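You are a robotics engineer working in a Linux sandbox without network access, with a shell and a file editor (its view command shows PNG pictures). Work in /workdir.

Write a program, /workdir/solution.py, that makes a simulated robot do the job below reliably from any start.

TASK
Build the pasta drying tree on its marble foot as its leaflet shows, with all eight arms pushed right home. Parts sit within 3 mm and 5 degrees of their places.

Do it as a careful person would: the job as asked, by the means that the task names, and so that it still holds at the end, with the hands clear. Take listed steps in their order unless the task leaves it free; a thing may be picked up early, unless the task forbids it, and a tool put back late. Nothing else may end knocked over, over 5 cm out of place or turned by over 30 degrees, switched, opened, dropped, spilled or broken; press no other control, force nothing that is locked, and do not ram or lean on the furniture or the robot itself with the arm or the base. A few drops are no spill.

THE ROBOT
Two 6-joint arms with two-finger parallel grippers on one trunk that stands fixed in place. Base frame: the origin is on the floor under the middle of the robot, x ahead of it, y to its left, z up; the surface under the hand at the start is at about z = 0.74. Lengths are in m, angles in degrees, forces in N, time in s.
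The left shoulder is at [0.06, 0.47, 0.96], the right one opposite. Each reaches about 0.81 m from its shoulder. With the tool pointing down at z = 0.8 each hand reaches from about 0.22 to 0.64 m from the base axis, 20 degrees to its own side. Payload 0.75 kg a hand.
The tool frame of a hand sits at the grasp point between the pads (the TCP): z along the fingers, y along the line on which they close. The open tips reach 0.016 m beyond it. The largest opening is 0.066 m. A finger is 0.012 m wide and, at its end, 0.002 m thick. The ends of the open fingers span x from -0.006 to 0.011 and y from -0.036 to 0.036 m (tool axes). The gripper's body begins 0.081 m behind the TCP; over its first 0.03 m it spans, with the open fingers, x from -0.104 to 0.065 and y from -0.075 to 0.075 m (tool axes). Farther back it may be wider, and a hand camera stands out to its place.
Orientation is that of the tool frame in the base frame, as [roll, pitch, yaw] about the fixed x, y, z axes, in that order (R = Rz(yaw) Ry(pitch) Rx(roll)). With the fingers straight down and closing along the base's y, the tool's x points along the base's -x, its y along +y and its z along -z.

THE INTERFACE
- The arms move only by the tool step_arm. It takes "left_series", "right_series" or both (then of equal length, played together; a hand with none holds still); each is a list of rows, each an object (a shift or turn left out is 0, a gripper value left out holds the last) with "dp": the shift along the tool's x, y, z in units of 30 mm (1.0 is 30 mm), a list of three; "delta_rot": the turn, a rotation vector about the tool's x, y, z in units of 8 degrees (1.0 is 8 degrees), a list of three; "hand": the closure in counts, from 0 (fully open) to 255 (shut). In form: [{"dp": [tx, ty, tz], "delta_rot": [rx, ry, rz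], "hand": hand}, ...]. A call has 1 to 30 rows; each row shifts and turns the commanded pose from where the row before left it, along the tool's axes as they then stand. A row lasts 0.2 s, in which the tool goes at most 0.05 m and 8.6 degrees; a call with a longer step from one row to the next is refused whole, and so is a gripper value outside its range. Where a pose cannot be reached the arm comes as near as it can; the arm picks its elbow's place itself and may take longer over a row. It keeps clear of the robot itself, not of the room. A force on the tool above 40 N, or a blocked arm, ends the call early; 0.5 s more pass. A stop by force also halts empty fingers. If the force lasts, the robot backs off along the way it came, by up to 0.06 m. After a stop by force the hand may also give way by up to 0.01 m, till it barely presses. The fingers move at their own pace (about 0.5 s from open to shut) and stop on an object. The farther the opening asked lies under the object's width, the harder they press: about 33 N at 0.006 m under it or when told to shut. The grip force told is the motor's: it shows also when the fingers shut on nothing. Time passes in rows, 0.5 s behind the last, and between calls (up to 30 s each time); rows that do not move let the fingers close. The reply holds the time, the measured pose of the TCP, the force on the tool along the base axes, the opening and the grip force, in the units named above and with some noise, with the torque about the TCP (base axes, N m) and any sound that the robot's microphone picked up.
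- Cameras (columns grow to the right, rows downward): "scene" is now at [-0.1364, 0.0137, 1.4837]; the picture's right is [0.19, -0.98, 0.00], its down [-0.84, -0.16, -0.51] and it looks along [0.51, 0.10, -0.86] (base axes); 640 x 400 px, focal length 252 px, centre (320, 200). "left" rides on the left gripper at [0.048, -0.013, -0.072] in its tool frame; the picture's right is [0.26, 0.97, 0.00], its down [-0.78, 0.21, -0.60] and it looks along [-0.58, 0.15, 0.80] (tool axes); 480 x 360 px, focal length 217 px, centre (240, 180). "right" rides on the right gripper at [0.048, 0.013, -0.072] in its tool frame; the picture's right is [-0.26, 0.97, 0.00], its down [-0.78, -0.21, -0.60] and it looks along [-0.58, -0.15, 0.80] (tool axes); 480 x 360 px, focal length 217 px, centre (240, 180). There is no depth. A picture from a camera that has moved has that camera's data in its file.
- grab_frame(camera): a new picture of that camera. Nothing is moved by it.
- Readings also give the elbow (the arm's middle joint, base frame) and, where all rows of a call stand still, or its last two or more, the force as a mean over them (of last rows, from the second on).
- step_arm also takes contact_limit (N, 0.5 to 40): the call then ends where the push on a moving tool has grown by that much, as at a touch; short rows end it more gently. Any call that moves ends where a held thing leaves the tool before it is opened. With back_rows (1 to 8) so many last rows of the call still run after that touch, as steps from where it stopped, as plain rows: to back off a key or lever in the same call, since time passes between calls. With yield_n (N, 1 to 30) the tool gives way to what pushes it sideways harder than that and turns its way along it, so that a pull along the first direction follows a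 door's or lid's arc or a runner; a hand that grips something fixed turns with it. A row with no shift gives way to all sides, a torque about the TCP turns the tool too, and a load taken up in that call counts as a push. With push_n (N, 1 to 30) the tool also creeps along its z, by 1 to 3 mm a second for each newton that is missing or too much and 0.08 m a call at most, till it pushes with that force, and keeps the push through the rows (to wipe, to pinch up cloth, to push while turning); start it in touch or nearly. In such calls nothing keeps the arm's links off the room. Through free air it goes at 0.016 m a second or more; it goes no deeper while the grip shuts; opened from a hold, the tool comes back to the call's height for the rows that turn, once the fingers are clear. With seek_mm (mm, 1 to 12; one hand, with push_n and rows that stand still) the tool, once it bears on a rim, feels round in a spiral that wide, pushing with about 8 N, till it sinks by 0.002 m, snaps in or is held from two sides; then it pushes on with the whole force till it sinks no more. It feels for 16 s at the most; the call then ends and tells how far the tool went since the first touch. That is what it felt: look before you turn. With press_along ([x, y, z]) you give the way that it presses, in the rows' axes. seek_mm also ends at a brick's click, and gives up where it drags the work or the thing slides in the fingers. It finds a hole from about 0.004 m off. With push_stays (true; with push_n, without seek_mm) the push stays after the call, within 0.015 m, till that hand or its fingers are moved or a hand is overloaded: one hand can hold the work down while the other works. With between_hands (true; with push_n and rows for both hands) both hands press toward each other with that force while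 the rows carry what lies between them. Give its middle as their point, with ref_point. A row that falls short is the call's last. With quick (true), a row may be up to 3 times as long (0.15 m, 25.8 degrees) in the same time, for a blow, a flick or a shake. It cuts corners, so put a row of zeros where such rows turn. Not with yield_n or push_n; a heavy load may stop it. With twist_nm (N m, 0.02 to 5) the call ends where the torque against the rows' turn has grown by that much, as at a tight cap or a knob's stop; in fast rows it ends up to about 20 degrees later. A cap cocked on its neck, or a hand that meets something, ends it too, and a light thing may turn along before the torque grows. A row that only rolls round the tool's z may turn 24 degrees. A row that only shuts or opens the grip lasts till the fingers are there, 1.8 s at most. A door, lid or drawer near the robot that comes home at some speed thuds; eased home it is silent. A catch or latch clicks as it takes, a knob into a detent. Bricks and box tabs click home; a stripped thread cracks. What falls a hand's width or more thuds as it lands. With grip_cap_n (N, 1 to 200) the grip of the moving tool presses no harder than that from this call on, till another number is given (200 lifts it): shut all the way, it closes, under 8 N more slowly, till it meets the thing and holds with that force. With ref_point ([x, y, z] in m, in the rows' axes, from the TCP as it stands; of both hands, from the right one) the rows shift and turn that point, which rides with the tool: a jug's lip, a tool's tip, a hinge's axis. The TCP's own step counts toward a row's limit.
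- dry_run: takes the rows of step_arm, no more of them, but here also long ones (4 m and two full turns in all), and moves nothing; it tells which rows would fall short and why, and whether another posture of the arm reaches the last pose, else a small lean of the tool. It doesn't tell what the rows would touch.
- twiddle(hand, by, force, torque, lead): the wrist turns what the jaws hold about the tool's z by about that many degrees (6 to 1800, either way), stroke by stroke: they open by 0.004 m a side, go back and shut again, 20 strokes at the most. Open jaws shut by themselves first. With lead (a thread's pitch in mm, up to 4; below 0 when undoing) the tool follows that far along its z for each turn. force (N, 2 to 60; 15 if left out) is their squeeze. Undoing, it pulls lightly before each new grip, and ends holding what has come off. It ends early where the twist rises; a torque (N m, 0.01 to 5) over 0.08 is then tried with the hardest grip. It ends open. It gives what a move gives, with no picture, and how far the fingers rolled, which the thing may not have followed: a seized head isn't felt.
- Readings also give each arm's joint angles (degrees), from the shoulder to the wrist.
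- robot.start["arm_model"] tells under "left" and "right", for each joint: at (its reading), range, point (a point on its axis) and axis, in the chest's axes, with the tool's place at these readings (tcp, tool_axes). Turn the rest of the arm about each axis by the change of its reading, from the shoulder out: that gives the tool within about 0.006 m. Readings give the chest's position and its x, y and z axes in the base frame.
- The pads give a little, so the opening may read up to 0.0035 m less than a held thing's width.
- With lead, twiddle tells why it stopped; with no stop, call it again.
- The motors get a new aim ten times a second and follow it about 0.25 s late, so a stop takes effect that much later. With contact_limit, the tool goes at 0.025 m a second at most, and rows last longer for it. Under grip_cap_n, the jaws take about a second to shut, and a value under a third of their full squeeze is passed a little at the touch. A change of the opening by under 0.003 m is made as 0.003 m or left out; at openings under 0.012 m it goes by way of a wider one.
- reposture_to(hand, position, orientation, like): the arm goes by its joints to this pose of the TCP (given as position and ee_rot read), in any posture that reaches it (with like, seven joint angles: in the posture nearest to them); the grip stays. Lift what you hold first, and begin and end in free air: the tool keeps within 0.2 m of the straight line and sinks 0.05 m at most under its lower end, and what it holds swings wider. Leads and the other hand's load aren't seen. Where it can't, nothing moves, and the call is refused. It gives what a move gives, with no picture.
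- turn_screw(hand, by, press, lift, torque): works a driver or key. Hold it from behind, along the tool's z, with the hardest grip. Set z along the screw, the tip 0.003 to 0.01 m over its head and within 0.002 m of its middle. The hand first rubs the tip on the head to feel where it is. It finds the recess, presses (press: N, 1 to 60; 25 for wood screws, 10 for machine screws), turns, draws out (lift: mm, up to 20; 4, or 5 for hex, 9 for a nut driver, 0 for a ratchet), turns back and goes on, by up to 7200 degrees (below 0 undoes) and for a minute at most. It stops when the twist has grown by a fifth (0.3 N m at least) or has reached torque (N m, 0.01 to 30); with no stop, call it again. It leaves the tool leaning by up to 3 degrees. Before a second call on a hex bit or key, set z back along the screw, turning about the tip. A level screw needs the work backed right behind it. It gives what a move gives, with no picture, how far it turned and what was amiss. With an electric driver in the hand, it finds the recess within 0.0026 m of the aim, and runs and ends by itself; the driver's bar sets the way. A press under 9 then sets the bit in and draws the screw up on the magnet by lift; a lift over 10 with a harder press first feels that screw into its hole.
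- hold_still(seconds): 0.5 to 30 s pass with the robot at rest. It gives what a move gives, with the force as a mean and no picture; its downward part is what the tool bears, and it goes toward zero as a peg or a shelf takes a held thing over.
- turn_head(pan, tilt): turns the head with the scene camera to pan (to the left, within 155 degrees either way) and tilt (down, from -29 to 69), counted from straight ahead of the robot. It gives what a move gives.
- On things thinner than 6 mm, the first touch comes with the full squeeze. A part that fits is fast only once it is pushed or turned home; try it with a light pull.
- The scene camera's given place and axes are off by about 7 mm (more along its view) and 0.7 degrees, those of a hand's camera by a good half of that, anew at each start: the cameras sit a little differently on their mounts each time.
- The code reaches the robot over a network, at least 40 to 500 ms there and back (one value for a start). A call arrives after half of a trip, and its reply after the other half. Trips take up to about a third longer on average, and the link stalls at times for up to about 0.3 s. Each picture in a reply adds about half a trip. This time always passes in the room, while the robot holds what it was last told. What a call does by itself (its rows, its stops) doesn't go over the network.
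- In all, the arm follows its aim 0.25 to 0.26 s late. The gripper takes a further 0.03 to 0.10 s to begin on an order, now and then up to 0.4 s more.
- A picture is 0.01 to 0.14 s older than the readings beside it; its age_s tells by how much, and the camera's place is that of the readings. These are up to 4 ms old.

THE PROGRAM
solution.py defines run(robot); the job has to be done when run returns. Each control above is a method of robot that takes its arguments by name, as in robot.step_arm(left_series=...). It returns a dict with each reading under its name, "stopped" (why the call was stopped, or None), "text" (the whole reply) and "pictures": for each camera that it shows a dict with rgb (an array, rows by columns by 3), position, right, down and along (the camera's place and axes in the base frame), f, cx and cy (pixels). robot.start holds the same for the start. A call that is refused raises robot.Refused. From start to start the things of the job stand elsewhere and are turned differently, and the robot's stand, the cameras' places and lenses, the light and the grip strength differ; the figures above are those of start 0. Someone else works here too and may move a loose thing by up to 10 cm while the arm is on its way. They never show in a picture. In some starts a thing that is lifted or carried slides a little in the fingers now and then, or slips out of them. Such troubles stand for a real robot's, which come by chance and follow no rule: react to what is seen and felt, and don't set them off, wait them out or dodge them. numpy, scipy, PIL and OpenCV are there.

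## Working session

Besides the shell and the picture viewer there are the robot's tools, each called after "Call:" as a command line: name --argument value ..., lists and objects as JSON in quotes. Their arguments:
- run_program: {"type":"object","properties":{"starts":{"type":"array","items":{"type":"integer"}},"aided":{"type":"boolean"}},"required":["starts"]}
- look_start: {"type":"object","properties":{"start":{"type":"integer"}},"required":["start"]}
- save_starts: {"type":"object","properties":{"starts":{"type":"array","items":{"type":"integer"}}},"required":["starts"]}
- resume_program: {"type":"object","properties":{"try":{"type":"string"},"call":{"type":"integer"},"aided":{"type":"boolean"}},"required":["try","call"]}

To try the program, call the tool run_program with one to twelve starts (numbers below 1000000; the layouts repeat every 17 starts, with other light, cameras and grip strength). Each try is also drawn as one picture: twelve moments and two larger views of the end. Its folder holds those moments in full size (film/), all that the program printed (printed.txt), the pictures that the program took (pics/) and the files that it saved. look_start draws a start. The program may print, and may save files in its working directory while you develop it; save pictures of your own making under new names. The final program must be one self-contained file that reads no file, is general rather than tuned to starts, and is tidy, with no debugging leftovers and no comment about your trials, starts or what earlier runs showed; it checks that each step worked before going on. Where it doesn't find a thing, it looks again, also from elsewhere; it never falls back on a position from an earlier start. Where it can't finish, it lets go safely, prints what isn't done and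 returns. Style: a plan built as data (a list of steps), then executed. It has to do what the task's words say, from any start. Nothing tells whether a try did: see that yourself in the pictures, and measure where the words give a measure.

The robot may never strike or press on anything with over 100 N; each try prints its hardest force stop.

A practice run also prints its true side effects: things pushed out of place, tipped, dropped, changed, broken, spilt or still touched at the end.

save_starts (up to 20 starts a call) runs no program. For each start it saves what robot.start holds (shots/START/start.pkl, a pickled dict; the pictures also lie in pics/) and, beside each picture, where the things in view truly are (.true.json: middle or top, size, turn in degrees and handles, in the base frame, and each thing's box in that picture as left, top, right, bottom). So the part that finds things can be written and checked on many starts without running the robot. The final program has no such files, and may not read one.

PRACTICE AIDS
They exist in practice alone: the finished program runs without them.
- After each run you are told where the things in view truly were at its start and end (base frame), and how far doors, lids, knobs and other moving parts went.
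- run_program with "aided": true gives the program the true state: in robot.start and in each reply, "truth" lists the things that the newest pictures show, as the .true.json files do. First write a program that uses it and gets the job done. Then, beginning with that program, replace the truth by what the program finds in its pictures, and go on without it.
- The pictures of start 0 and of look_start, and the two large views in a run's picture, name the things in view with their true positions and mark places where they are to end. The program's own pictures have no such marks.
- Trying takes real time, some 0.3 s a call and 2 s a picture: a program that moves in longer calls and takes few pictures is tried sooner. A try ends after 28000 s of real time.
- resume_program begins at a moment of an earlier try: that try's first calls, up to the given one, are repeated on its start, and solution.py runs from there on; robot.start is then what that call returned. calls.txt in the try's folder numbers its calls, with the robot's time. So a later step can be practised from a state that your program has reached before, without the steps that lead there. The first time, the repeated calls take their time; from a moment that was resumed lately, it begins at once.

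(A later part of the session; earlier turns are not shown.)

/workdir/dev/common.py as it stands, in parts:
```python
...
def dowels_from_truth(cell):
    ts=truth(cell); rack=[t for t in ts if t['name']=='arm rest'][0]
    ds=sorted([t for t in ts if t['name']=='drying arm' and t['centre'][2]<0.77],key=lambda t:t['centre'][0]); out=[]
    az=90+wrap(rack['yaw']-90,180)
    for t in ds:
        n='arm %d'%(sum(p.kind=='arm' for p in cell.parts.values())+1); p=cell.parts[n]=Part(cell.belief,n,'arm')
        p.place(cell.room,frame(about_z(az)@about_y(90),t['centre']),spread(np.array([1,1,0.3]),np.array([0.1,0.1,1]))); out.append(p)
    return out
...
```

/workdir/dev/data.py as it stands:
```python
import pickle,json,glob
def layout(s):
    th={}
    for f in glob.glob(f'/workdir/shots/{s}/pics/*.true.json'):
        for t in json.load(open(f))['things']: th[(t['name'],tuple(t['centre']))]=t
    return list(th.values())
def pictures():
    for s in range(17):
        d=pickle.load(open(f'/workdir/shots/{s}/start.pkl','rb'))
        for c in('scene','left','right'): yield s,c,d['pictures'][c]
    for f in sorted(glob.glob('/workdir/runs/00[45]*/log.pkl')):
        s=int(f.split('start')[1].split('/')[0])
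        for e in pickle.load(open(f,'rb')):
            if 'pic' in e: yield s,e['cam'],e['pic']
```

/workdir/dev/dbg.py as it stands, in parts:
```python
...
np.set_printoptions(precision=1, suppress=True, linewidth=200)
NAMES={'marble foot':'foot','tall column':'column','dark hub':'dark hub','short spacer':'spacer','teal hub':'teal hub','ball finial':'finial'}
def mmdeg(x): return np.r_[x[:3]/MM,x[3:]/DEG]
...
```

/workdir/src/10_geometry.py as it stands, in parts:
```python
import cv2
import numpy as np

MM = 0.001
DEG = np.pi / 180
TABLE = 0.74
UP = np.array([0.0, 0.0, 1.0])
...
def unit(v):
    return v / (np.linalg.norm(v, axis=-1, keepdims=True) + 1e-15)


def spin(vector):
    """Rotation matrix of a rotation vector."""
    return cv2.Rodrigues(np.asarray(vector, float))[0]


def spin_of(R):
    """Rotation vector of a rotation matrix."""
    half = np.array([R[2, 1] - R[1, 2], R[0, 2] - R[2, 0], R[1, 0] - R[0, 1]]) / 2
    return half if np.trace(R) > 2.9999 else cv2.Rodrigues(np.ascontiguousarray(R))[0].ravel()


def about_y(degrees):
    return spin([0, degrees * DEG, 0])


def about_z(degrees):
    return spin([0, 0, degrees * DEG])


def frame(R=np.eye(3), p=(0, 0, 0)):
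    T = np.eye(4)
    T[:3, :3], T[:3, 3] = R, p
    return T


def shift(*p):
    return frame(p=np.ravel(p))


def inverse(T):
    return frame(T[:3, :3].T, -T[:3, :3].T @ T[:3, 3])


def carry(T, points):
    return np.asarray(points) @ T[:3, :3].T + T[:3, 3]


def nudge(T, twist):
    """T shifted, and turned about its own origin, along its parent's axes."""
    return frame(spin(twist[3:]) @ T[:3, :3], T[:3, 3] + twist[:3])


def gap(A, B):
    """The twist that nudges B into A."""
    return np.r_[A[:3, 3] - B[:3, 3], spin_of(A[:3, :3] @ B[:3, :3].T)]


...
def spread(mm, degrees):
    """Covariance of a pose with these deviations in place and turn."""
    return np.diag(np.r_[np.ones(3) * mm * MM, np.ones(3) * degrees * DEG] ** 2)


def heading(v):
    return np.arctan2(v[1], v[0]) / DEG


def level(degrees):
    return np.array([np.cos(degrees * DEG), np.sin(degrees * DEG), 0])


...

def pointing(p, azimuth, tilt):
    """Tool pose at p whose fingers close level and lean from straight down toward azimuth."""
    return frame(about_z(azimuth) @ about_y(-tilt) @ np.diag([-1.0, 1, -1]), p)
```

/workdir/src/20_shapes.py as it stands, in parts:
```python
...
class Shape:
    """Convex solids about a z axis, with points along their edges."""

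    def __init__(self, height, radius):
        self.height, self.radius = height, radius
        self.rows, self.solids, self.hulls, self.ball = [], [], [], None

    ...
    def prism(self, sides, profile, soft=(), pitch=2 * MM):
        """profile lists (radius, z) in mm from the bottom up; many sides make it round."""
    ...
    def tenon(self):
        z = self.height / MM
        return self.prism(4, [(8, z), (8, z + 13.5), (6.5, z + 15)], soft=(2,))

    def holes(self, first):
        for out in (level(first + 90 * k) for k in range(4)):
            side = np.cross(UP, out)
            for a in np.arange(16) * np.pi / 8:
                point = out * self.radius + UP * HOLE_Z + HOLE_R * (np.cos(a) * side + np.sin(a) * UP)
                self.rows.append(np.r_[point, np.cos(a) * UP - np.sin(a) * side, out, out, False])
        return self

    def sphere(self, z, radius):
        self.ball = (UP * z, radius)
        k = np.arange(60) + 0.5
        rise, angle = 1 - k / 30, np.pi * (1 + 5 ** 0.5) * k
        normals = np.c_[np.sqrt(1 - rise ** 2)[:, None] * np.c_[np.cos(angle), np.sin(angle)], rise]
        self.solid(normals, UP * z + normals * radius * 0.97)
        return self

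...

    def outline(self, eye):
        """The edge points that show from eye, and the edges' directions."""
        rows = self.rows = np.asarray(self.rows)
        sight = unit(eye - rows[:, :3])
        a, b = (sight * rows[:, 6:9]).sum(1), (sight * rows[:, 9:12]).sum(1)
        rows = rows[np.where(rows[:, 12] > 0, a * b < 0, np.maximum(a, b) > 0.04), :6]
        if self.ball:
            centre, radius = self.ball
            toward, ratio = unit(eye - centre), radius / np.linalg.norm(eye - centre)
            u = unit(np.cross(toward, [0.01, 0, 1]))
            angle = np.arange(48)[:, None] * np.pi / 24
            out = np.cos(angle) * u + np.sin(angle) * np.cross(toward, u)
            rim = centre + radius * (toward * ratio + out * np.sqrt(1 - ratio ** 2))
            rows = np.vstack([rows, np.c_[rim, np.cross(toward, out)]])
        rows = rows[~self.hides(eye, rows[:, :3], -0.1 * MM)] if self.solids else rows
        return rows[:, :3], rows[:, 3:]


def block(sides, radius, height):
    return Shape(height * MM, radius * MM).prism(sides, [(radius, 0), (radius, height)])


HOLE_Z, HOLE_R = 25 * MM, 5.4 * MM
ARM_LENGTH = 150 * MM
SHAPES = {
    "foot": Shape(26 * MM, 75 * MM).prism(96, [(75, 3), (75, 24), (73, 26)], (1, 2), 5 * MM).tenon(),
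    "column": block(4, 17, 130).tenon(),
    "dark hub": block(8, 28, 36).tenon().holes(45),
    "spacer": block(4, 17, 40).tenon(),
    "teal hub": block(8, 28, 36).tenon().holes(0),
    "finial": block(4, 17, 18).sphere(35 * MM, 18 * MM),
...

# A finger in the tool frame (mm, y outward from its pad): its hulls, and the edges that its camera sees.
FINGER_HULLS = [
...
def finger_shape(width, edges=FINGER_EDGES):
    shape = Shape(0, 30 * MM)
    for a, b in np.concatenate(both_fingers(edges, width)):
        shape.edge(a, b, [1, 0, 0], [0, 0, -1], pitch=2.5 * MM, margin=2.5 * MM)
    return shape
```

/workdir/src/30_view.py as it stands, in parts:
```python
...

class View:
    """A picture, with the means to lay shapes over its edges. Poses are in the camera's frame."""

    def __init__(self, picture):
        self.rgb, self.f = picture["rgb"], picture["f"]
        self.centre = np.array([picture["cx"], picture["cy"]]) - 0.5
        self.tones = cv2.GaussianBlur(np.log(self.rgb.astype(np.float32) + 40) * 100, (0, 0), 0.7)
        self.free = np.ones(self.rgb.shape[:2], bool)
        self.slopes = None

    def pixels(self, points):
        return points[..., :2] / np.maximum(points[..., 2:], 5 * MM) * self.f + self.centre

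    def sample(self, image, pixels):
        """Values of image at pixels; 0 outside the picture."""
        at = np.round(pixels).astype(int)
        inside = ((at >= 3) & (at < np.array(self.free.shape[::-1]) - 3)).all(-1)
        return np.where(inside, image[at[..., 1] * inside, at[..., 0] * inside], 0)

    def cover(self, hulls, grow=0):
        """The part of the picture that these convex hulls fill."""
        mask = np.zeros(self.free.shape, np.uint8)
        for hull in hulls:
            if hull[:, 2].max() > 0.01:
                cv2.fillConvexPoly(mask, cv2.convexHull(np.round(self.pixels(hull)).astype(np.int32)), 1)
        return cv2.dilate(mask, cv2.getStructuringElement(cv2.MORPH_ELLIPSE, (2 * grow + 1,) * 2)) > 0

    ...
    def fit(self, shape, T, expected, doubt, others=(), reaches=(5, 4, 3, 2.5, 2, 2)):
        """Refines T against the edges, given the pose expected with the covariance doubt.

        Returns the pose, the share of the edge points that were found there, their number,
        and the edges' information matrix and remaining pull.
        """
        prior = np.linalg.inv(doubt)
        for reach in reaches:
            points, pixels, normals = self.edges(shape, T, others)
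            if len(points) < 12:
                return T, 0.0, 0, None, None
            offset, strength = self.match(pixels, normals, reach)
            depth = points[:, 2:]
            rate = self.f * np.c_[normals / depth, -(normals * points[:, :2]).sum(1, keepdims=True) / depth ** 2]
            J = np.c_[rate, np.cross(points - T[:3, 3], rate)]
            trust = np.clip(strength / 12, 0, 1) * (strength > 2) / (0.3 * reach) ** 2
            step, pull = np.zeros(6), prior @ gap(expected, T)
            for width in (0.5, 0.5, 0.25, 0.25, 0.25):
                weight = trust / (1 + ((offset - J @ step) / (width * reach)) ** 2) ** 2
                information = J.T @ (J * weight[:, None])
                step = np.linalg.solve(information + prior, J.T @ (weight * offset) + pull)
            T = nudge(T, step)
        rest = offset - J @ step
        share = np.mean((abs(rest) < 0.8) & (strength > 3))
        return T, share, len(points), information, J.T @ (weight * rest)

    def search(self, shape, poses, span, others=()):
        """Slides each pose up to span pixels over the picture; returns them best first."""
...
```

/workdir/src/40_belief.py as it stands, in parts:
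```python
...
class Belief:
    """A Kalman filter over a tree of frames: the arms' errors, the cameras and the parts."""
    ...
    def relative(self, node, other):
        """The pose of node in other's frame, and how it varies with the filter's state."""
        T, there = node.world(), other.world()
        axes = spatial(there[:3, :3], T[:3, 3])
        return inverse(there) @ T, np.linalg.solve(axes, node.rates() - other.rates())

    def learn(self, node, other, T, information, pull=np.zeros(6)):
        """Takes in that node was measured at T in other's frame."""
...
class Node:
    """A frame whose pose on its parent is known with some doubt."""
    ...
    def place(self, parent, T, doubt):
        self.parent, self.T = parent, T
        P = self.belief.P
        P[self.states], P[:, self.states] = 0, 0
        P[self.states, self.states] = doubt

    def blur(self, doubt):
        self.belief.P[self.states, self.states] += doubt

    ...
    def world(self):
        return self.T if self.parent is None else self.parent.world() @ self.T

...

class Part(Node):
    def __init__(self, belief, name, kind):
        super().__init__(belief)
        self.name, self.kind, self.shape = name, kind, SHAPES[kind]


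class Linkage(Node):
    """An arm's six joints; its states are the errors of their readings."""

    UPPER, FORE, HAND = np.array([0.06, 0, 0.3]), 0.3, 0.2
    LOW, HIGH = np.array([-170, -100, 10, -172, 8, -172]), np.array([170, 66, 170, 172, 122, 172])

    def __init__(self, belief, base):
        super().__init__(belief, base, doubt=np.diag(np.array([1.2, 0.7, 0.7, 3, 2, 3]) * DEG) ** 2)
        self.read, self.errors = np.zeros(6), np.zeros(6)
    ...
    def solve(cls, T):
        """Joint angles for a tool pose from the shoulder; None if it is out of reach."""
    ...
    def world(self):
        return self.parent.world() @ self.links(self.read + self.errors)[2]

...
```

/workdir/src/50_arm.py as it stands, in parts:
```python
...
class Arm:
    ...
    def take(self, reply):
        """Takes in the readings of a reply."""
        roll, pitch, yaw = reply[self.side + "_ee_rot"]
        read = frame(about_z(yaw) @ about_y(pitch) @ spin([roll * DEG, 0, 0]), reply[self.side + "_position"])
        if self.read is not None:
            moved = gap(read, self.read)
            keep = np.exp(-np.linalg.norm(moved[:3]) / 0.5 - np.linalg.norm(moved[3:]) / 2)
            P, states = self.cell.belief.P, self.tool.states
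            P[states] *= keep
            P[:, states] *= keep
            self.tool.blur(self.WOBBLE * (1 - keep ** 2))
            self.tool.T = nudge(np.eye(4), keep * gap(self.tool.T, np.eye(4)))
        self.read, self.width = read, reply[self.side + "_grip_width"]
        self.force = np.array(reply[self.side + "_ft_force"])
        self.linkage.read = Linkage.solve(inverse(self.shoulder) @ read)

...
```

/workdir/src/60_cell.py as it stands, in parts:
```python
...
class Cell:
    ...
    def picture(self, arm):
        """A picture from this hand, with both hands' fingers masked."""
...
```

View /workdir/pics/m.png

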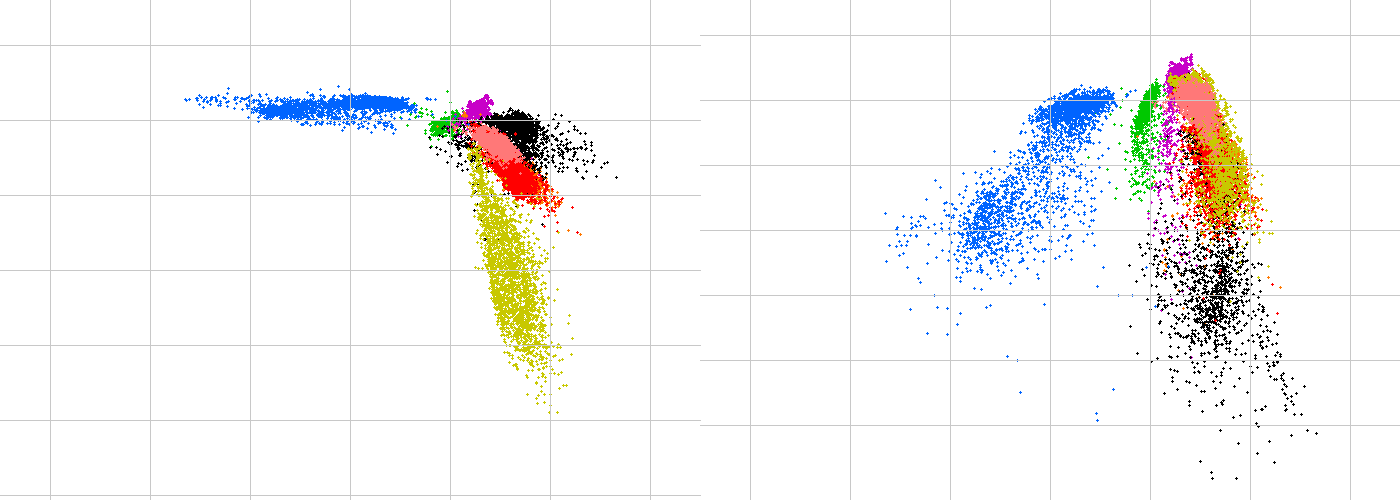

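```bash
cd /workdir; python - <<'E'
s=open('src/10_geometry.py').read()
s=s.replace('''def about_y(degrees):''','''def about_x(degrees):
    return spin([degrees * DEG, 0, 0])


def about_y(degrees):''')
s=s.replace('''    return np.diag(np.r_[np.ones(3) * mm * MM, np.ones(3) * degrees * DEG] ** 2)
''','''    return np.diag(np.r_[np.ones(3) * mm * MM, np.ones(3) * degrees * DEG] ** 2)


def ramp(x, zero, one):
    return np.clip((x - zero) / (one - zero), 0, 1)
''')
s=s.replace('''def pointing(p''','''def slope_of(T):
    """The angle between a frame's z axis and its parent's."""
    return np.arccos(np.clip(T[2, 2], -1, 1)) / DEG


def pointing(p''')
open('src/10_geometry.py','w').write(s)

s=open('src/20_shapes.py').read()
s=s.replace('''    def __init__(self, height, radius):
        self.height, self.radius = height, radius
''','''    def __init__(self, height, radius):
        self.height, self.radius = height * MM, radius * MM
''')
s=s.replace('Shape(height * MM, radius * MM)','Shape(height, radius)').replace('Shape(26 * MM, 75 * MM)','Shape(26, 75)').replace('Shape(0, 30 * MM)','Shape(0, 30)')
a=s.index('HOLE_Z, HOLE_R ='); b=s.index('# A finger in')
s=s[:a]+'''HOLE_Z, HOLE_R, HOLE_DEPTH = 25 * MM, 5.6 * MM, 22 * MM
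HALF_ARM = 75 * MM
TENON = 15 * MM
PLAY = 2.0  # degrees that a part can turn either way on its tenon

# colour; the turn after which it looks the same; the tilts at which it can rest; the height to grip it at
Kind = namedtuple("Kind", "shape colour period rests grip_z first_hole", defaults=(0, 0))
KINDS = {
    "foot": Kind(Shape(26, 75).prism(64, [(75, 3), (75, 24), (73, 26)], (1, 2), 5 * MM).tenon(), "white", 90, [0],
                 36 * MM),
    "column": Kind(block(4, 17, 130).tenon(), "wood", 90, [0, 90], 85 * MM),
    "dark hub": Kind(block(8, 28, 36).tenon().holes(45), "brown", 90, [0, 90, 145, 180], 22 * MM, 45),
    "spacer": Kind(block(4, 17, 40).tenon(), "wood", 90, [0, 90, 180], 25 * MM),
    "teal hub": Kind(block(8, 28, 36).tenon().holes(0), "teal", 90, [0, 90, 145, 180], 22 * MM, 0),
    "finial": Kind(block(4, 17, 18).sphere(35 * MM, 18 * MM), "yellow", 90, [0, 88], 12 * MM),
    "arm": Kind(Shape(150, 5).prism(20, [(3.5, -75), (5, -73.5), (5, 73.5), (3.5, 75)], (0, 1, 2, 3), 3 * MM),
                "wood", 180, [90]),
}
RACK_SIZE = np.array([100, 270, 21]) * MM

'''+s[b:]
s=s.replace('''    def outline(self, eye):''','''    def filling(self, grow):
        """Points spread over the shape's main body, grown or shrunk by this much."""
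        corners = np.vstack(self.hulls if self.ball else self.hulls[:1])
        heights = np.linspace(corners[:, 2].min() - grow, corners[:, 2].max() + grow, 5 + int(self.height / 0.015))
        return np.array([level(45 * k) * (self.radius + grow) + UP * z for z in heights for k in range(8)])

    def outline(self, eye):''')
open('src/20_shapes.py','w').write(s)
s=open('src/10_geometry.py').read()
s=s.replace('import cv2\n','from collections import namedtuple\nfrom itertools import product\n\nimport cv2\n'); open('src/10_geometry.py','w').write(s)

s=open('src/30_view.py').read()
s=s.replace('''    def __init__(self, picture):
        self.rgb, self.f = picture["rgb"], picture["f"]
''','''    def __init__(self, picture, camera):
        self.rgb, self.f, self.camera = picture["rgb"], picture["f"], camera
''')
s=s.replace('''        self.slopes = None

''','''        self.slopes = self.colours = None

''',1)
s=s.replace('''    def cover(self''','''    def on_plane(self, image, points):
        """Values of image at points given in the room."""
        return self.sample(image * self.free if image.ndim == 2 else image,
                           self.pixels(carry(inverse(self.camera.world()), points)))

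    def colour(self, name, table_points):
        """How much each pixel looks like this colour, judged against the table top's own."""
        if self.colours is None:
            logs = np.log(cv2.GaussianBlur(self.rgb.astype(np.float32), (0, 0), 0.7) + 10)
            tints = logs[..., 0] - logs[..., 1], logs[..., 2] - logs[..., 1], logs[..., 1]
            seen = np.array([self.on_plane(tint, table_points) for tint in tints]).T
            seen = seen[(seen[:, 2] > 4.5) & (seen[:, 0] > -0.4)]
            if len(seen) > len(self.camera.tints):
                self.camera.tints = seen
            seen = self.camera.tints
            mint = np.median(seen[abs(seen[:, 0] - np.percentile(seen[:, 0], 20)) < 0.04], axis=0)
            red, blue, light = (tint - own for tint, own in zip(tints, mint))
            warm, yellow = ramp(red, 0.08, 0.16), -blue / np.maximum(red, 0.05)
            self.colours = {
                "table": ramp(np.maximum(abs(red), abs(blue)), 0.09, 0.05) * ramp(light, -1.1, -0.8),
                "white": ramp(abs(red - 0.14), 0.11, 0.07) * ramp(blue, -0.05, 0) * ramp(light, -0.7, -0.4),
                "wood": warm * ramp(abs(yellow - 1.15), 0.95, 0.65) * ramp(light, -1.3, -0.9),
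                "yellow": ramp(yellow, 1.7, 2.2) * ramp(blue, -0.2, -0.35),
                "brown": warm * ramp(light, -0.15, -0.3) * np.maximum(ramp(yellow, 0.65, 0.4), ramp(light, -0.9, -1.2)),
                "teal": ramp(red, -0.12, -0.22)}
        return self.colours[name]

    def cover(self''')
s=s.replace('''        return self.sample(image * self.free if image.ndim == 2 else image,
                           self.pixels(carry(inverse(self.camera.world()), points)))''','''        return self.sample(image * self.free, self.pixels(carry(inverse(self.camera.world()), points)))''')
s=s.replace('''        Returns the pose, the share of the edge points that were found there, their number,
        and the edges' information matrix and remaining pull.
        """''','''        The result's share tells how many of the visible edge points were found in place.
        """''')
s=s.replace("return T, 0.0, 0, None, None","return Fit(T, 0.0, 0, None, None)").replace("return T, share, len(points), information, J.T @ (weight * rest)","return Fit(T, share, len(points), information, J.T @ (weight * rest))")
s=s.replace('''class View:''','''Fit = namedtuple("Fit", "T share count information pull")


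class View:''')
open('src/30_view.py','w').write(s)

s=open('src/40_belief.py').read()
a=s.index('class Part('); b=s.index('class Linkage')
s=s[:a]+'''class Camera(Node):
    tints = ()  # the table top's colours as this camera has shown them


class Part(Node):
    """A part: lost (no parent), loose in the room, in a hand, or fitted to another part."""

    def __init__(self, belief, name, kind):
        super().__init__(belief)
        self.name, self.kind, self.shape = name, KINDS[kind], KINDS[kind].shape
        self.is_arm, self.slack, self.hole = kind == "arm", spread(0, 0), None

    def put(self, parent, T, doubt, slack):
        """slack is how far it may turn out to have shifted there."""
        self.place(parent, T, doubt)
        self.slack = slack

    def hulls(self, T):
        return [carry(T @ self.world(), hull) for hull in self.shape.hulls]


'''+s[b:]
open('src/40_belief.py','w').write(s)
E
cat > src/45_sight.py <<'E'


# ------------------------------------------------------------------- sight

ON_TABLE = spread([5, 5, 0.1], [0.05, 0.05, 6])
TUMBLED = spread([5, 5, 6], [5, 5, 6])


class Table:
    """The free strip of table top between its front edge and the two leaflet stands."""

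    def __init__(self, view):
        grid = self.grid(0.15, 0.95, -0.7, 0.7, 5 * MM)
        mask = view.on_plane(view.colour("table", self.grid(0.3, 0.6, -0.35, 0.4, 0.01)), grid) > 0.5
        mask = cv2.morphologyEx(mask.astype(np.uint8), cv2.MORPH_OPEN, np.ones((3, 3)))
        _, labels, sizes, _ = cv2.connectedComponentsWithStats(cv2.dilate(mask, np.ones((5, 5))))
        if len(sizes) < 2 or sizes[1:, 4].max() < 4000:
            raise Trouble("the table top is not to be seen")
        mask = (mask > 0) & (labels == 1 + sizes[1:, 4].argmax())
        used = mask.sum(0) > 4
        x, y = np.where(mask, grid[..., 0], np.nan)[:, used], grid[0, used, 1]
        self.right, self.left, self.middle = y.min(), y.max(), (y.min() + y.max()) / 2
        self.front = np.percentile(np.nanmin(x, axis=0), 30)
        self.backs = [np.percentile(np.nanmax(x, axis=0)[side], 65) for side in (y > self.middle, y <= self.middle)]

    @staticmethod
    def grid(x0, x1, y0, y1, step):
        x, y = np.mgrid[x0:x1:step, y0:y1:step]
        return np.dstack([x, y, np.full_like(x, TABLE)])

    def inset(self, points):
        """How far inside the strip these points lie."""
        x, y = points[..., 0], points[..., 1]
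        back = np.where(y > self.middle, *self.backs)
        return np.min([x - self.front, back - x, self.left - y, y - self.right], axis=0)

    def spots(self, step, margin):
        points = self.grid(0.17, 0.95, -0.7, 0.7, step).reshape(-1, 3)
        return points[self.inset(points) > margin]

    def clearance(self, points):
        """Distance to the top, the robot's own platform and the stands; the left one leans toward the robot."""
        x, y, z = points.T
        over = z - (TABLE + 0.27)
        return np.min([z - TABLE, np.maximum(x - 0.175, z - 0.835),
                       np.max([self.backs[0] - x, over, self.middle - 0.02 - y], axis=0),
                       np.maximum((self.backs[1] - x + 0.55 * (z - TABLE)) * 0.87, over)], axis=0)


class Sight:
    """Finds parts in pictures and keeps the belief in line with them."""

    def __init__(self):
        self.belief = Belief()
        self.room = Node(self.belief)
        self.parts = {name: Part(self.belief, name, name) for name in KINDS if name != "arm"}
        self.parts.update({f"arm {n}": Part(self.belief, f"arm {n}", "arm") for n in range(1, 9)})
        self.table = self.rack = None
        self.random = np.random.default_rng(0)

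    def known(self, but=()):
        return [part for part in self.parts.values() if part.parent is not None and part not in but]

    def loose(self):
        return [part for part in self.known() if part.parent is self.room]

    def blockers(self, view, part):
        """The other parts that may hide some of this one."""
        back = inverse(view.camera.world())
        ray = unit(carry(back, part.at)) if part.parent else None
        others = [(other.shape, back @ other.world()) for other in self.known([part])]
        return [(shape, T) for shape, T in others if ray is None or np.linalg.norm(np.cross(ray, T[:3, 3])) < 0.25]

    def expectation(self, view, part):
        T, G = self.belief.relative(part, view.camera)
        axes = (inverse(view.camera.world()) @ part.parent.world())[:3, :3]
        axes = np.kron(np.eye(2), axes)
        return T, G @ self.belief.P @ G.T + spread(0.3, 0.2), axes @ part.slack @ axes.T

    def best_fit(self, view, part, expected, doubt, poses=None):
        """The best fit within doubt of the expected pose, or near the given poses."""
        others = self.blockers(view, part)
        span = 3 * view.f * np.sqrt(doubt[0, 0] + doubt[1, 1]) / max(expected[2, 3], 0.05)
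        starts = [expected]
        if poses is not None:
            starts = view.search(part.shape, poses, 10, others)[:3]
        elif span > 7:
            draws = self.random.multivariate_normal(np.zeros(6), doubt, 24)
            starts += view.search(part.shape, starts + [nudge(expected, x) for x in draws], min(span, 30), others)[:2]
        return max((view.fit(part.shape, T, expected, doubt, others) for T in starts),
                   key=lambda fit: fit.share, default=Fit(expected, 0.0, 0, None, None))

    def absorb(self, view, part, fit):
        """Learns from a fit, allowing for edges that all lie a little off."""
        ray, distance = unit(fit.T[:3, 3]), np.linalg.norm(fit.T[:3, 3])
        floor = spread(0.15 * distance / view.f / MM, 0.2)
        floor[:3, :3] += np.outer(ray, ray) * (0.15 * distance ** 2 / view.f / max(part.shape.radius, 0.015)) ** 2
        damp = np.linalg.inv(np.eye(6) + fit.information @ floor)
        self.belief.learn(part, view.camera, fit.T, damp @ fit.information, damp @ fit.pull)

    @staticmethod
    def plausible(T, expected, doubt):
        miss = gap(T, expected)
        return miss @ np.linalg.solve(doubt, miss) < 25

    def track(self, view, part):
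        """Measures a part about where it is believed to be. Returns whether it is there."""
        expected, doubt, slack = self.expectation(view, part)
        fit = self.best_fit(view, part, expected, doubt)
        if fit.count < 20:
            return False
        fits = fit.share >= 0.55 and self.plausible(fit.T, expected, doubt)
        if not fits or fit.share < 0.7:
            wider = self.best_fit(view, part, expected, doubt + slack)
            if (wider.share >= max(0.6, fits * (fit.share + 0.1)) and wider.count > 0.7 * fit.count
                    and self.plausible(wider.T, expected, doubt + slack)):
                part.blur(part.slack)
                fit, fits = wider, True
        if fits:
            self.absorb(view, part, fit)
        return fits

    def resting(self, part, tumbled):
        """The poses in which the part can rest on the table at the origin."""
        for tilt in part.kind.rests if tumbled else part.kind.rests[:1]:
            faces = (0, 45) if 0 < tilt < 180 and len(part.shape.hulls[0]) == 16 else (0,)
            yaws = range(0, 180, 3) if part.is_arm else range(0, 360, 10) if 0 < tilt < 180 else (0,)
            for face, yaw in product(faces, yaws):
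                R = about_z(yaw) @ about_y(tilt) @ about_z(face)
                height = -(np.vstack(part.shape.hulls) @ R[2]).min()
                yield frame(R, [0, 0, RACK_SIZE[2] if part.is_arm else 0 if tilt == 0 else height])

    def candidates(self, view, part, tumbled=False, count=3):
        """The likeliest poses of a part in the room by its colour, away from the other known parts."""
        spots = self.table.spots(4 * MM, part.shape.radius - 0.04)
        back = inverse(view.camera.world())
        hulls = [hull for other in self.known([part]) for hull in other.hulls(back)]
        paint = view.colour(part.kind.colour, spots[::7]) * ~view.cover(hulls, 1)
        inner, shell = part.shape.filling(-3 * MM), part.shape.filling(8 * MM)
        found = []
        for rest in self.resting(part, tumbled):
            middle = carry(rest, inner.mean(0))
            near = spots[view.on_plane(paint, spots + middle + rest[:3, 2] * 0.008) > 0.3]
            inside, around = (view.on_plane(paint, near[:, None] + carry(rest, p)).mean(1) for p in (inner, shell))
            score = inside - 0.7 * around
            found += [(score[k], shift(near[k]) @ rest) for k in np.argsort(-score)[:200] if score[k] > 0.25]
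        chosen = []
        for _, T in sorted(found, key=lambda entry: -entry[0]):
            middle = carry(T, inner.mean(0))
            if all(np.linalg.norm(carry(other, inner) - middle, axis=1).min() > 0.018 for other in chosen):
                chosen.append(T)
                if len(chosen) == count:
                    break
        return chosen

    def identify(self, view, part, T):
        """Looks for the part's edges at a candidate pose; if they are there, that is where it now is."""
        flat = T[2, 2] > 0.99 and not part.is_arm
        slack = ON_TABLE if flat else TUMBLED
        before = part.parent, part.T, part.slack, self.belief.P.copy()
        was = self.expectation(view, part)[:2] if part.parent is self.room else None
        part.put(self.room, T, slack + spread([15, 15, 0], [0, 0, 40]), slack)
        expected, doubt, _ = self.expectation(view, part)
        turns = range(-45, 45, 6) if abs(T[2, 2]) > 0.99 else (-6, -3, 0, 3, 6)
        back = inverse(view.camera.world())
        fit = self.best_fit(view, part, expected, doubt, [back @ nudge(T, np.r_[0, 0, 0, UP * a * DEG]) for a in turns])
        whole = len(part.shape.outline(inverse(fit.T)[:3, 3])[0])
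        seen = fit.share >= 0.62 and fit.count > 0.55 * whole
        if seen and was and flat:
            same = [fit.T @ frame(about_z(a)) for a in range(0, 360, 90)]
            same = [T for T in same if self.plausible(T, *was)]
            if same:
                part.parent, part.T, part.slack, self.belief.P = before
                fit = fit._replace(T=same[0])
        if seen:
            self.absorb(view, part, fit)
        else:
            part.parent, part.T, part.slack, self.belief.P = before
        return seen

    def find(self, view, part, tumbled=False):
        return any(self.identify(view, part, T) for T in self.candidates(view, part, tumbled))

    def find_arms(self, view):
        """Adds the loose arms that the picture shows to the known ones."""
        lost = [part for part in self.parts.values() if part.is_arm and part.parent is None]
        for T in self.candidates(view, lost[0], count=len(lost) + 2) if lost else ():
            if lost and self.identify(view, lost[0], T):
                lost.pop(0)
E
cat > /tmp/det.py <<'E'
import sys,time; sys.path.insert(0,'dev')
src=''.join(open(f'src/{f}.py').read() for f in ('10_geometry','20_shapes','30_view','40_belief','45_sight'))
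exec(src)
class Trouble(Exception): pass
from data import *
np.set_printoptions(precision=1,suppress=True)
NAMES={'marble foot':'foot','tall column':'column','dark hub':'dark hub','short spacer':'spacer','teal hub':'teal hub','ball finial':'finial'}
for s,c,p in pictures():
    if c!='scene': continue
    t0=time.time(); S=Sight(); cam=Camera(S.belief,S.room,frame(spin(spin_of(np.c_[p['right'],p['down'],p['along']])),p['position']),spread(8,0.8)); v=View(p,cam)
    try: S.table=T=Table(v)
    except Trouble as e: print(s,e); continue
    tr={NAMES[t['name']]:t for t in layout(s) if t['name'] in NAMES}; out=[]
    lf=[round(t['centre'][0]-0.0965,3) for t in layout(s) if t['name']=='leaflet']
    arms=S.candidates(v,S.parts['arm 1'],count=8); ta=np.array([t['centre'] for t in layout(s) if t['name']=='drying arm'])
    ea=[int(np.linalg.norm(ta-A[:3,3],axis=1).min()*1000) for A in arms]
    for n in ('foot','teal hub','finial','column','dark hub','spacer'):
        C=S.candidates(v,S.parts[n],count=1)
        if C: S.parts[n].put(S.room,C[0],ON_TABLE,ON_TABLE)
        out.append('-' if not C or n not in tr else int(1000*np.linalg.norm(C[0][:2,3]-tr[n]['centre'][:2])))
    print(s,'%.3f %.3f %.3f y %.2f %.2f'%(T.front,*T.backs,T.right,T.left),lf,out,ea,'%.1fs'%(time.time()-t0))
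E
python /tmp/det.py
```

```text
Traceback (most recent call last):
  File "/tmp/det.py", line 11, in <module>
    try: S.table=T=Table(v)
                   ~~~~~^^^
  File "<string>", line 547, in __init__
  File "<string>", line 283, in colour
IndexError: boolean index did not match indexed array along axis 1; size of axis is 30 but size of corresponding boolean axis is 3
```

```bash
cd /workdir; ls; ls src dev tools runs; wc -l src/*.py dev/*.py; cat src/10_geometry.py src/20_shapes.py
```

```text
dev
pics
runs
shots
solution.py
src
start0
tools
dev:
__pycache__
common.py
data.py
dbg.py
dims.py
drv.py
e1.py
e2.py
e3.py
e4.py
e5.py
e6.py
e7.py
e8.py
kin.py
models.py
vis.py

runs:
002_start7
003_start0
004_start0
005_start1
005_start2
005_start3
005_start6
006_start0
006_start7
007_start2
008_start2
009_start2
010_start2
011_start2
012_start2
013_start2
014_start10
014_start9

src:
10_geometry.py
20_shapes.py
30_view.py
40_belief.py
45_sight.py
50_arm.py
60_cell.py

tools:
exp.sh
mont.py
  103 src/10_geometry.py
  143 src/20_shapes.py
  137 src/30_view.py
  150 src/40_belief.py
  189 src/45_sight.py
  131 src/50_arm.py
   77 src/60_cell.py
   21 dev/common.py
   14 dev/data.py
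   51 dev/dbg.py
   20 dev/dims.py
   33 dev/drv.py
   48 dev/e1.py
   22 dev/e2.py
   35 dev/e3.py
   14 dev/e4.py
   24 dev/e5.py
   24 dev/e6.py
    8 dev/e7.py
   16 dev/e8.py
   33 dev/kin.py
   26 dev/models.py
  127 dev/vis.py
 1446 total
from collections import namedtuple
from itertools import product

import cv2
import numpy as np

MM = 0.001
DEG = np.pi / 180
TABLE = 0.74
UP = np.array([0.0, 0.0, 1.0])


# ---------------------------------------------------------------- geometry

def unit(v):
    return v / (np.linalg.norm(v, axis=-1, keepdims=True) + 1e-15)


def spin(vector):
    """Rotation matrix of a rotation vector."""
    return cv2.Rodrigues(np.asarray(vector, float))[0]


def spin_of(R):
    """Rotation vector of a rotation matrix."""
    half = np.array([R[2, 1] - R[1, 2], R[0, 2] - R[2, 0], R[1, 0] - R[0, 1]]) / 2
    return half if np.trace(R) > 2.9999 else cv2.Rodrigues(np.ascontiguousarray(R))[0].ravel()


def about_x(degrees):
    return spin([degrees * DEG, 0, 0])


def about_y(degrees):
    return spin([0, degrees * DEG, 0])


def about_z(degrees):
    return spin([0, 0, degrees * DEG])


def frame(R=np.eye(3), p=(0, 0, 0)):
    T = np.eye(4)
    T[:3, :3], T[:3, 3] = R, p
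    return T


def shift(*p):
    return frame(p=np.ravel(p))


def inverse(T):
    return frame(T[:3, :3].T, -T[:3, :3].T @ T[:3, 3])


def carry(T, points):
    return np.asarray(points) @ T[:3, :3].T + T[:3, 3]


def nudge(T, twist):
    """T shifted, and turned about its own origin, along its parent's axes."""
    return frame(spin(twist[3:]) @ T[:3, :3], T[:3, 3] + twist[:3])


def gap(A, B):
    """The twist that nudges B into A."""
    return np.r_[A[:3, 3] - B[:3, 3], spin_of(A[:3, :3] @ B[:3, :3].T)]


def spatial(R, origin):
    """Maps a twist about origin, in the axes R, to one about the world's origin."""
    return np.block([[R, np.cross(origin, R.T).T], [np.zeros((3, 3)), R]])


def spread(mm, degrees):
    """Covariance of a pose with these deviations in place and turn."""
    return np.diag(np.r_[np.ones(3) * mm * MM, np.ones(3) * degrees * DEG] ** 2)


def ramp(x, zero, one):
    return np.clip((x - zero) / (one - zero), 0, 1)


def heading(v):
    return np.arctan2(v[1], v[0]) / DEG


def level(degrees):
    return np.array([np.cos(degrees * DEG), np.sin(degrees * DEG), 0])


def wrap(degrees, period=360):
    return (degrees + period / 2) % period - period / 2


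def slope_of(T):
    """The angle between a frame's z axis and its parent's."""
    return np.arccos(np.clip(T[2, 2], -1, 1)) / DEG


def pointing(p, azimuth, tilt):
    """Tool pose at p whose fingers close level and lean from straight down toward azimuth."""
    return frame(about_z(azimuth) @ about_y(-tilt) @ np.diag([-1.0, 1, -1]), p)


# ------------------------------------------------------------------ shapes

class Shape:
    """Convex solids about a z axis, with points along their edges."""

    def __init__(self, height, radius):
        self.height, self.radius = height * MM, radius * MM
        self.rows, self.solids, self.hulls, self.ball = [], [], [], None

    def edge(self, a, b, face1, face2, soft=False, pitch=2 * MM, margin=MM):
        """A soft edge shows only where it is part of the outline."""
        length = np.linalg.norm(b - a)
        count = max(1, round((length - 2 * margin) / pitch))
        for k in range(count):
            t = (margin + (length - 2 * margin) * (k + 0.5) / count) / length
            self.rows.append(np.r_[a + (b - a) * t, (b - a) / length, face1, face2, soft])

    def solid(self, normals, corners):
        self.solids.append((normals, (corners @ normals.T).max(0)))
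        self.hulls.append(corners)

    def prism(self, sides, profile, soft=(), pitch=2 * MM):
        """profile lists (radius, z) in mm from the bottom up; many sides make it round."""
        profile = np.array(profile) * MM
        angle = 2 * np.pi * np.arange(sides) / sides
        corner = np.c_[np.cos(angle + np.pi / sides), np.sin(angle + np.pi / sides)]
        corner /= np.cos(np.pi / sides) if sides <= 8 else 1
        rings = [np.c_[r * corner, np.full(sides, z)] for r, z in profile]
        walls = [unit(np.c_[dz * np.cos(angle), dz * np.sin(angle), np.full(sides, -dr)])
                 for dr, dz in np.diff(profile, axis=0)]
        faces = [np.tile(-UP, (sides, 1)), *walls, np.tile(UP, (sides, 1))]
        for j, ring in enumerate(rings):
            for i in range(sides):
                self.edge(ring[i - 1], ring[i], faces[j][i], faces[j + 1][i], j in soft, pitch,
                          MM if sides <= 8 else 0)
                if j < len(walls) and profile[j + 1, 1] - profile[j, 1] > 3 * MM:
                    self.edge(ring[i], rings[j + 1][i], walls[j][i], walls[j][(i + 1) % sides],
                              sides > 8, pitch)
        self.solid(np.vstack([*walls, UP, -UP]), np.vstack(rings))
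        return self

    def tenon(self):
        z = self.height / MM
        return self.prism(4, [(8, z), (8, z + 13.5), (6.5, z + 15)], soft=(2,))

    def holes(self, first):
        for out in (level(first + 90 * k) for k in range(4)):
            side = np.cross(UP, out)
            for a in np.arange(16) * np.pi / 8:
                point = out * self.radius + UP * HOLE_Z + HOLE_R * (np.cos(a) * side + np.sin(a) * UP)
                self.rows.append(np.r_[point, np.cos(a) * UP - np.sin(a) * side, out, out, False])
        return self

    def sphere(self, z, radius):
        self.ball = (UP * z, radius)
        k = np.arange(60) + 0.5
        rise, angle = 1 - k / 30, np.pi * (1 + 5 ** 0.5) * k
        normals = np.c_[np.sqrt(1 - rise ** 2)[:, None] * np.c_[np.cos(angle), np.sin(angle)], rise]
        self.solid(normals, UP * z + normals * radius * 0.97)
        return self

    def hides(self, eye, points, grow=0.0):
        """Which points lie behind this shape as seen from eye."""
        rays, hidden = points - eye, np.zeros(len(points), bool)
        for normals, offsets in self.solids:
            rate = rays @ normals.T
            t = (offsets + grow - normals @ eye) / np.where(abs(rate) < 1e-12, 1e-12, rate)
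            enter = np.where(rate < 0, t, 0).max(1).clip(0)
            leave = np.where(rate >= 0, t, 1).min(1).clip(None, 1)
            hidden |= (leave - enter) * np.linalg.norm(rays, axis=1) > 1.2 * MM
        return hidden

    def filling(self, grow):
        """Points spread over the shape's main body, grown or shrunk by this much."""
        corners = np.vstack(self.hulls if self.ball else self.hulls[:1])
        heights = np.linspace(corners[:, 2].min() - grow, corners[:, 2].max() + grow, 5 + int(self.height / 0.015))
        return np.array([level(45 * k) * (self.radius + grow) + UP * z for z in heights for k in range(8)])

    def outline(self, eye):
        """The edge points that show from eye, and the edges' directions."""
        rows = self.rows = np.asarray(self.rows)
        sight = unit(eye - rows[:, :3])
        a, b = (sight * rows[:, 6:9]).sum(1), (sight * rows[:, 9:12]).sum(1)
        rows = rows[np.where(rows[:, 12] > 0, a * b < 0, np.maximum(a, b) > 0.04), :6]
        if self.ball:
            centre, radius = self.ball
            toward, ratio = unit(eye - centre), radius / np.linalg.norm(eye - centre)
            u = unit(np.cross(toward, [0.01, 0, 1]))
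            angle = np.arange(48)[:, None] * np.pi / 24
            out = np.cos(angle) * u + np.sin(angle) * np.cross(toward, u)
            rim = centre + radius * (toward * ratio + out * np.sqrt(1 - ratio ** 2))
            rows = np.vstack([rows, np.c_[rim, np.cross(toward, out)]])
        rows = rows[~self.hides(eye, rows[:, :3], -0.1 * MM)] if self.solids else rows
        return rows[:, :3], rows[:, 3:]


def block(sides, radius, height):
    return Shape(height, radius).prism(sides, [(radius, 0), (radius, height)])


HOLE_Z, HOLE_R, HOLE_DEPTH = 25 * MM, 5.6 * MM, 22 * MM
HALF_ARM = 75 * MM
TENON = 15 * MM
PLAY = 2.0  # degrees that a part can turn either way on its tenon

# colour; the turn after which it looks the same; the tilts at which it can rest; the height to grip it at
Kind = namedtuple("Kind", "shape colour period rests grip_z first_hole", defaults=(0, 0))
KINDS = {
    "foot": Kind(Shape(26, 75).prism(64, [(75, 3), (75, 24), (73, 26)], (1, 2), 5 * MM).tenon(), "white", 90, [0],
                 36 * MM),
    "column": Kind(block(4, 17, 130).tenon(), "wood", 90, [0, 90], 85 * MM),
    "dark hub": Kind(block(8, 28, 36).tenon().holes(45), "brown", 90, [0, 90, 145, 180], 22 * MM, 45),
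    "spacer": Kind(block(4, 17, 40).tenon(), "wood", 90, [0, 90, 180], 25 * MM),
    "teal hub": Kind(block(8, 28, 36).tenon().holes(0), "teal", 90, [0, 90, 145, 180], 22 * MM, 0),
    "finial": Kind(block(4, 17, 18).sphere(35 * MM, 18 * MM), "yellow", 90, [0, 88], 12 * MM),
    "arm": Kind(Shape(150, 5).prism(20, [(3.5, -75), (5, -73.5), (5, 73.5), (3.5, 75)], (0, 1, 2, 3), 3 * MM),
                "wood", 180, [90]),
}
RACK_SIZE = np.array([100, 270, 21]) * MM

# A finger in the tool frame (mm, y outward from its pad): its hulls, and the edges that its camera sees.
FINGER_HULLS = [
    np.array([[-3.3, 0, 17], [5, 0, 17], [6, 2.3, 17], [-3.3, 2.3, 17], [-26.5, 6.5, -49], [-26, 28, -49],
              [17.5, 5.6, -39.5], [17, 24.7, -34.7]]) * MM,
    np.array([[x, y, z] for y in (6, 31) for x, z in
              ((-27, -49), (-27, -70), (18, -39), (24, -43), (27.5, -49), (27, -70))]) * MM]
FINGER_EDGES = np.array([
    [[6.37, 2.32, 17.16], [17.01, 24.63, -34.67]], [[-3.08, 0.13, 16.7], [-26.54, 6.56, -49.13]],
    [[-3.08, 0.13, 16.7], [4.4, 0.08, 16.57]], [[0.22, 2.12, -0.85], [-19.35, 7.42, -55.51]],
    [[0.22, 2.12, -0.85], [9.1, 5.94, -42.89]]]) * MM


def both_fingers(points, width):
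    return [(points + [0, width / 2, 0]) * [1, sign, 1] for sign in (1, -1)]


def finger_shape(width, edges=FINGER_EDGES):
    shape = Shape(0, 30)
    for a, b in np.concatenate(both_fingers(edges, width)):
        shape.edge(a, b, [1, 0, 0], [0, 0, -1], pitch=2.5 * MM, margin=2.5 * MM)
    return shape
```

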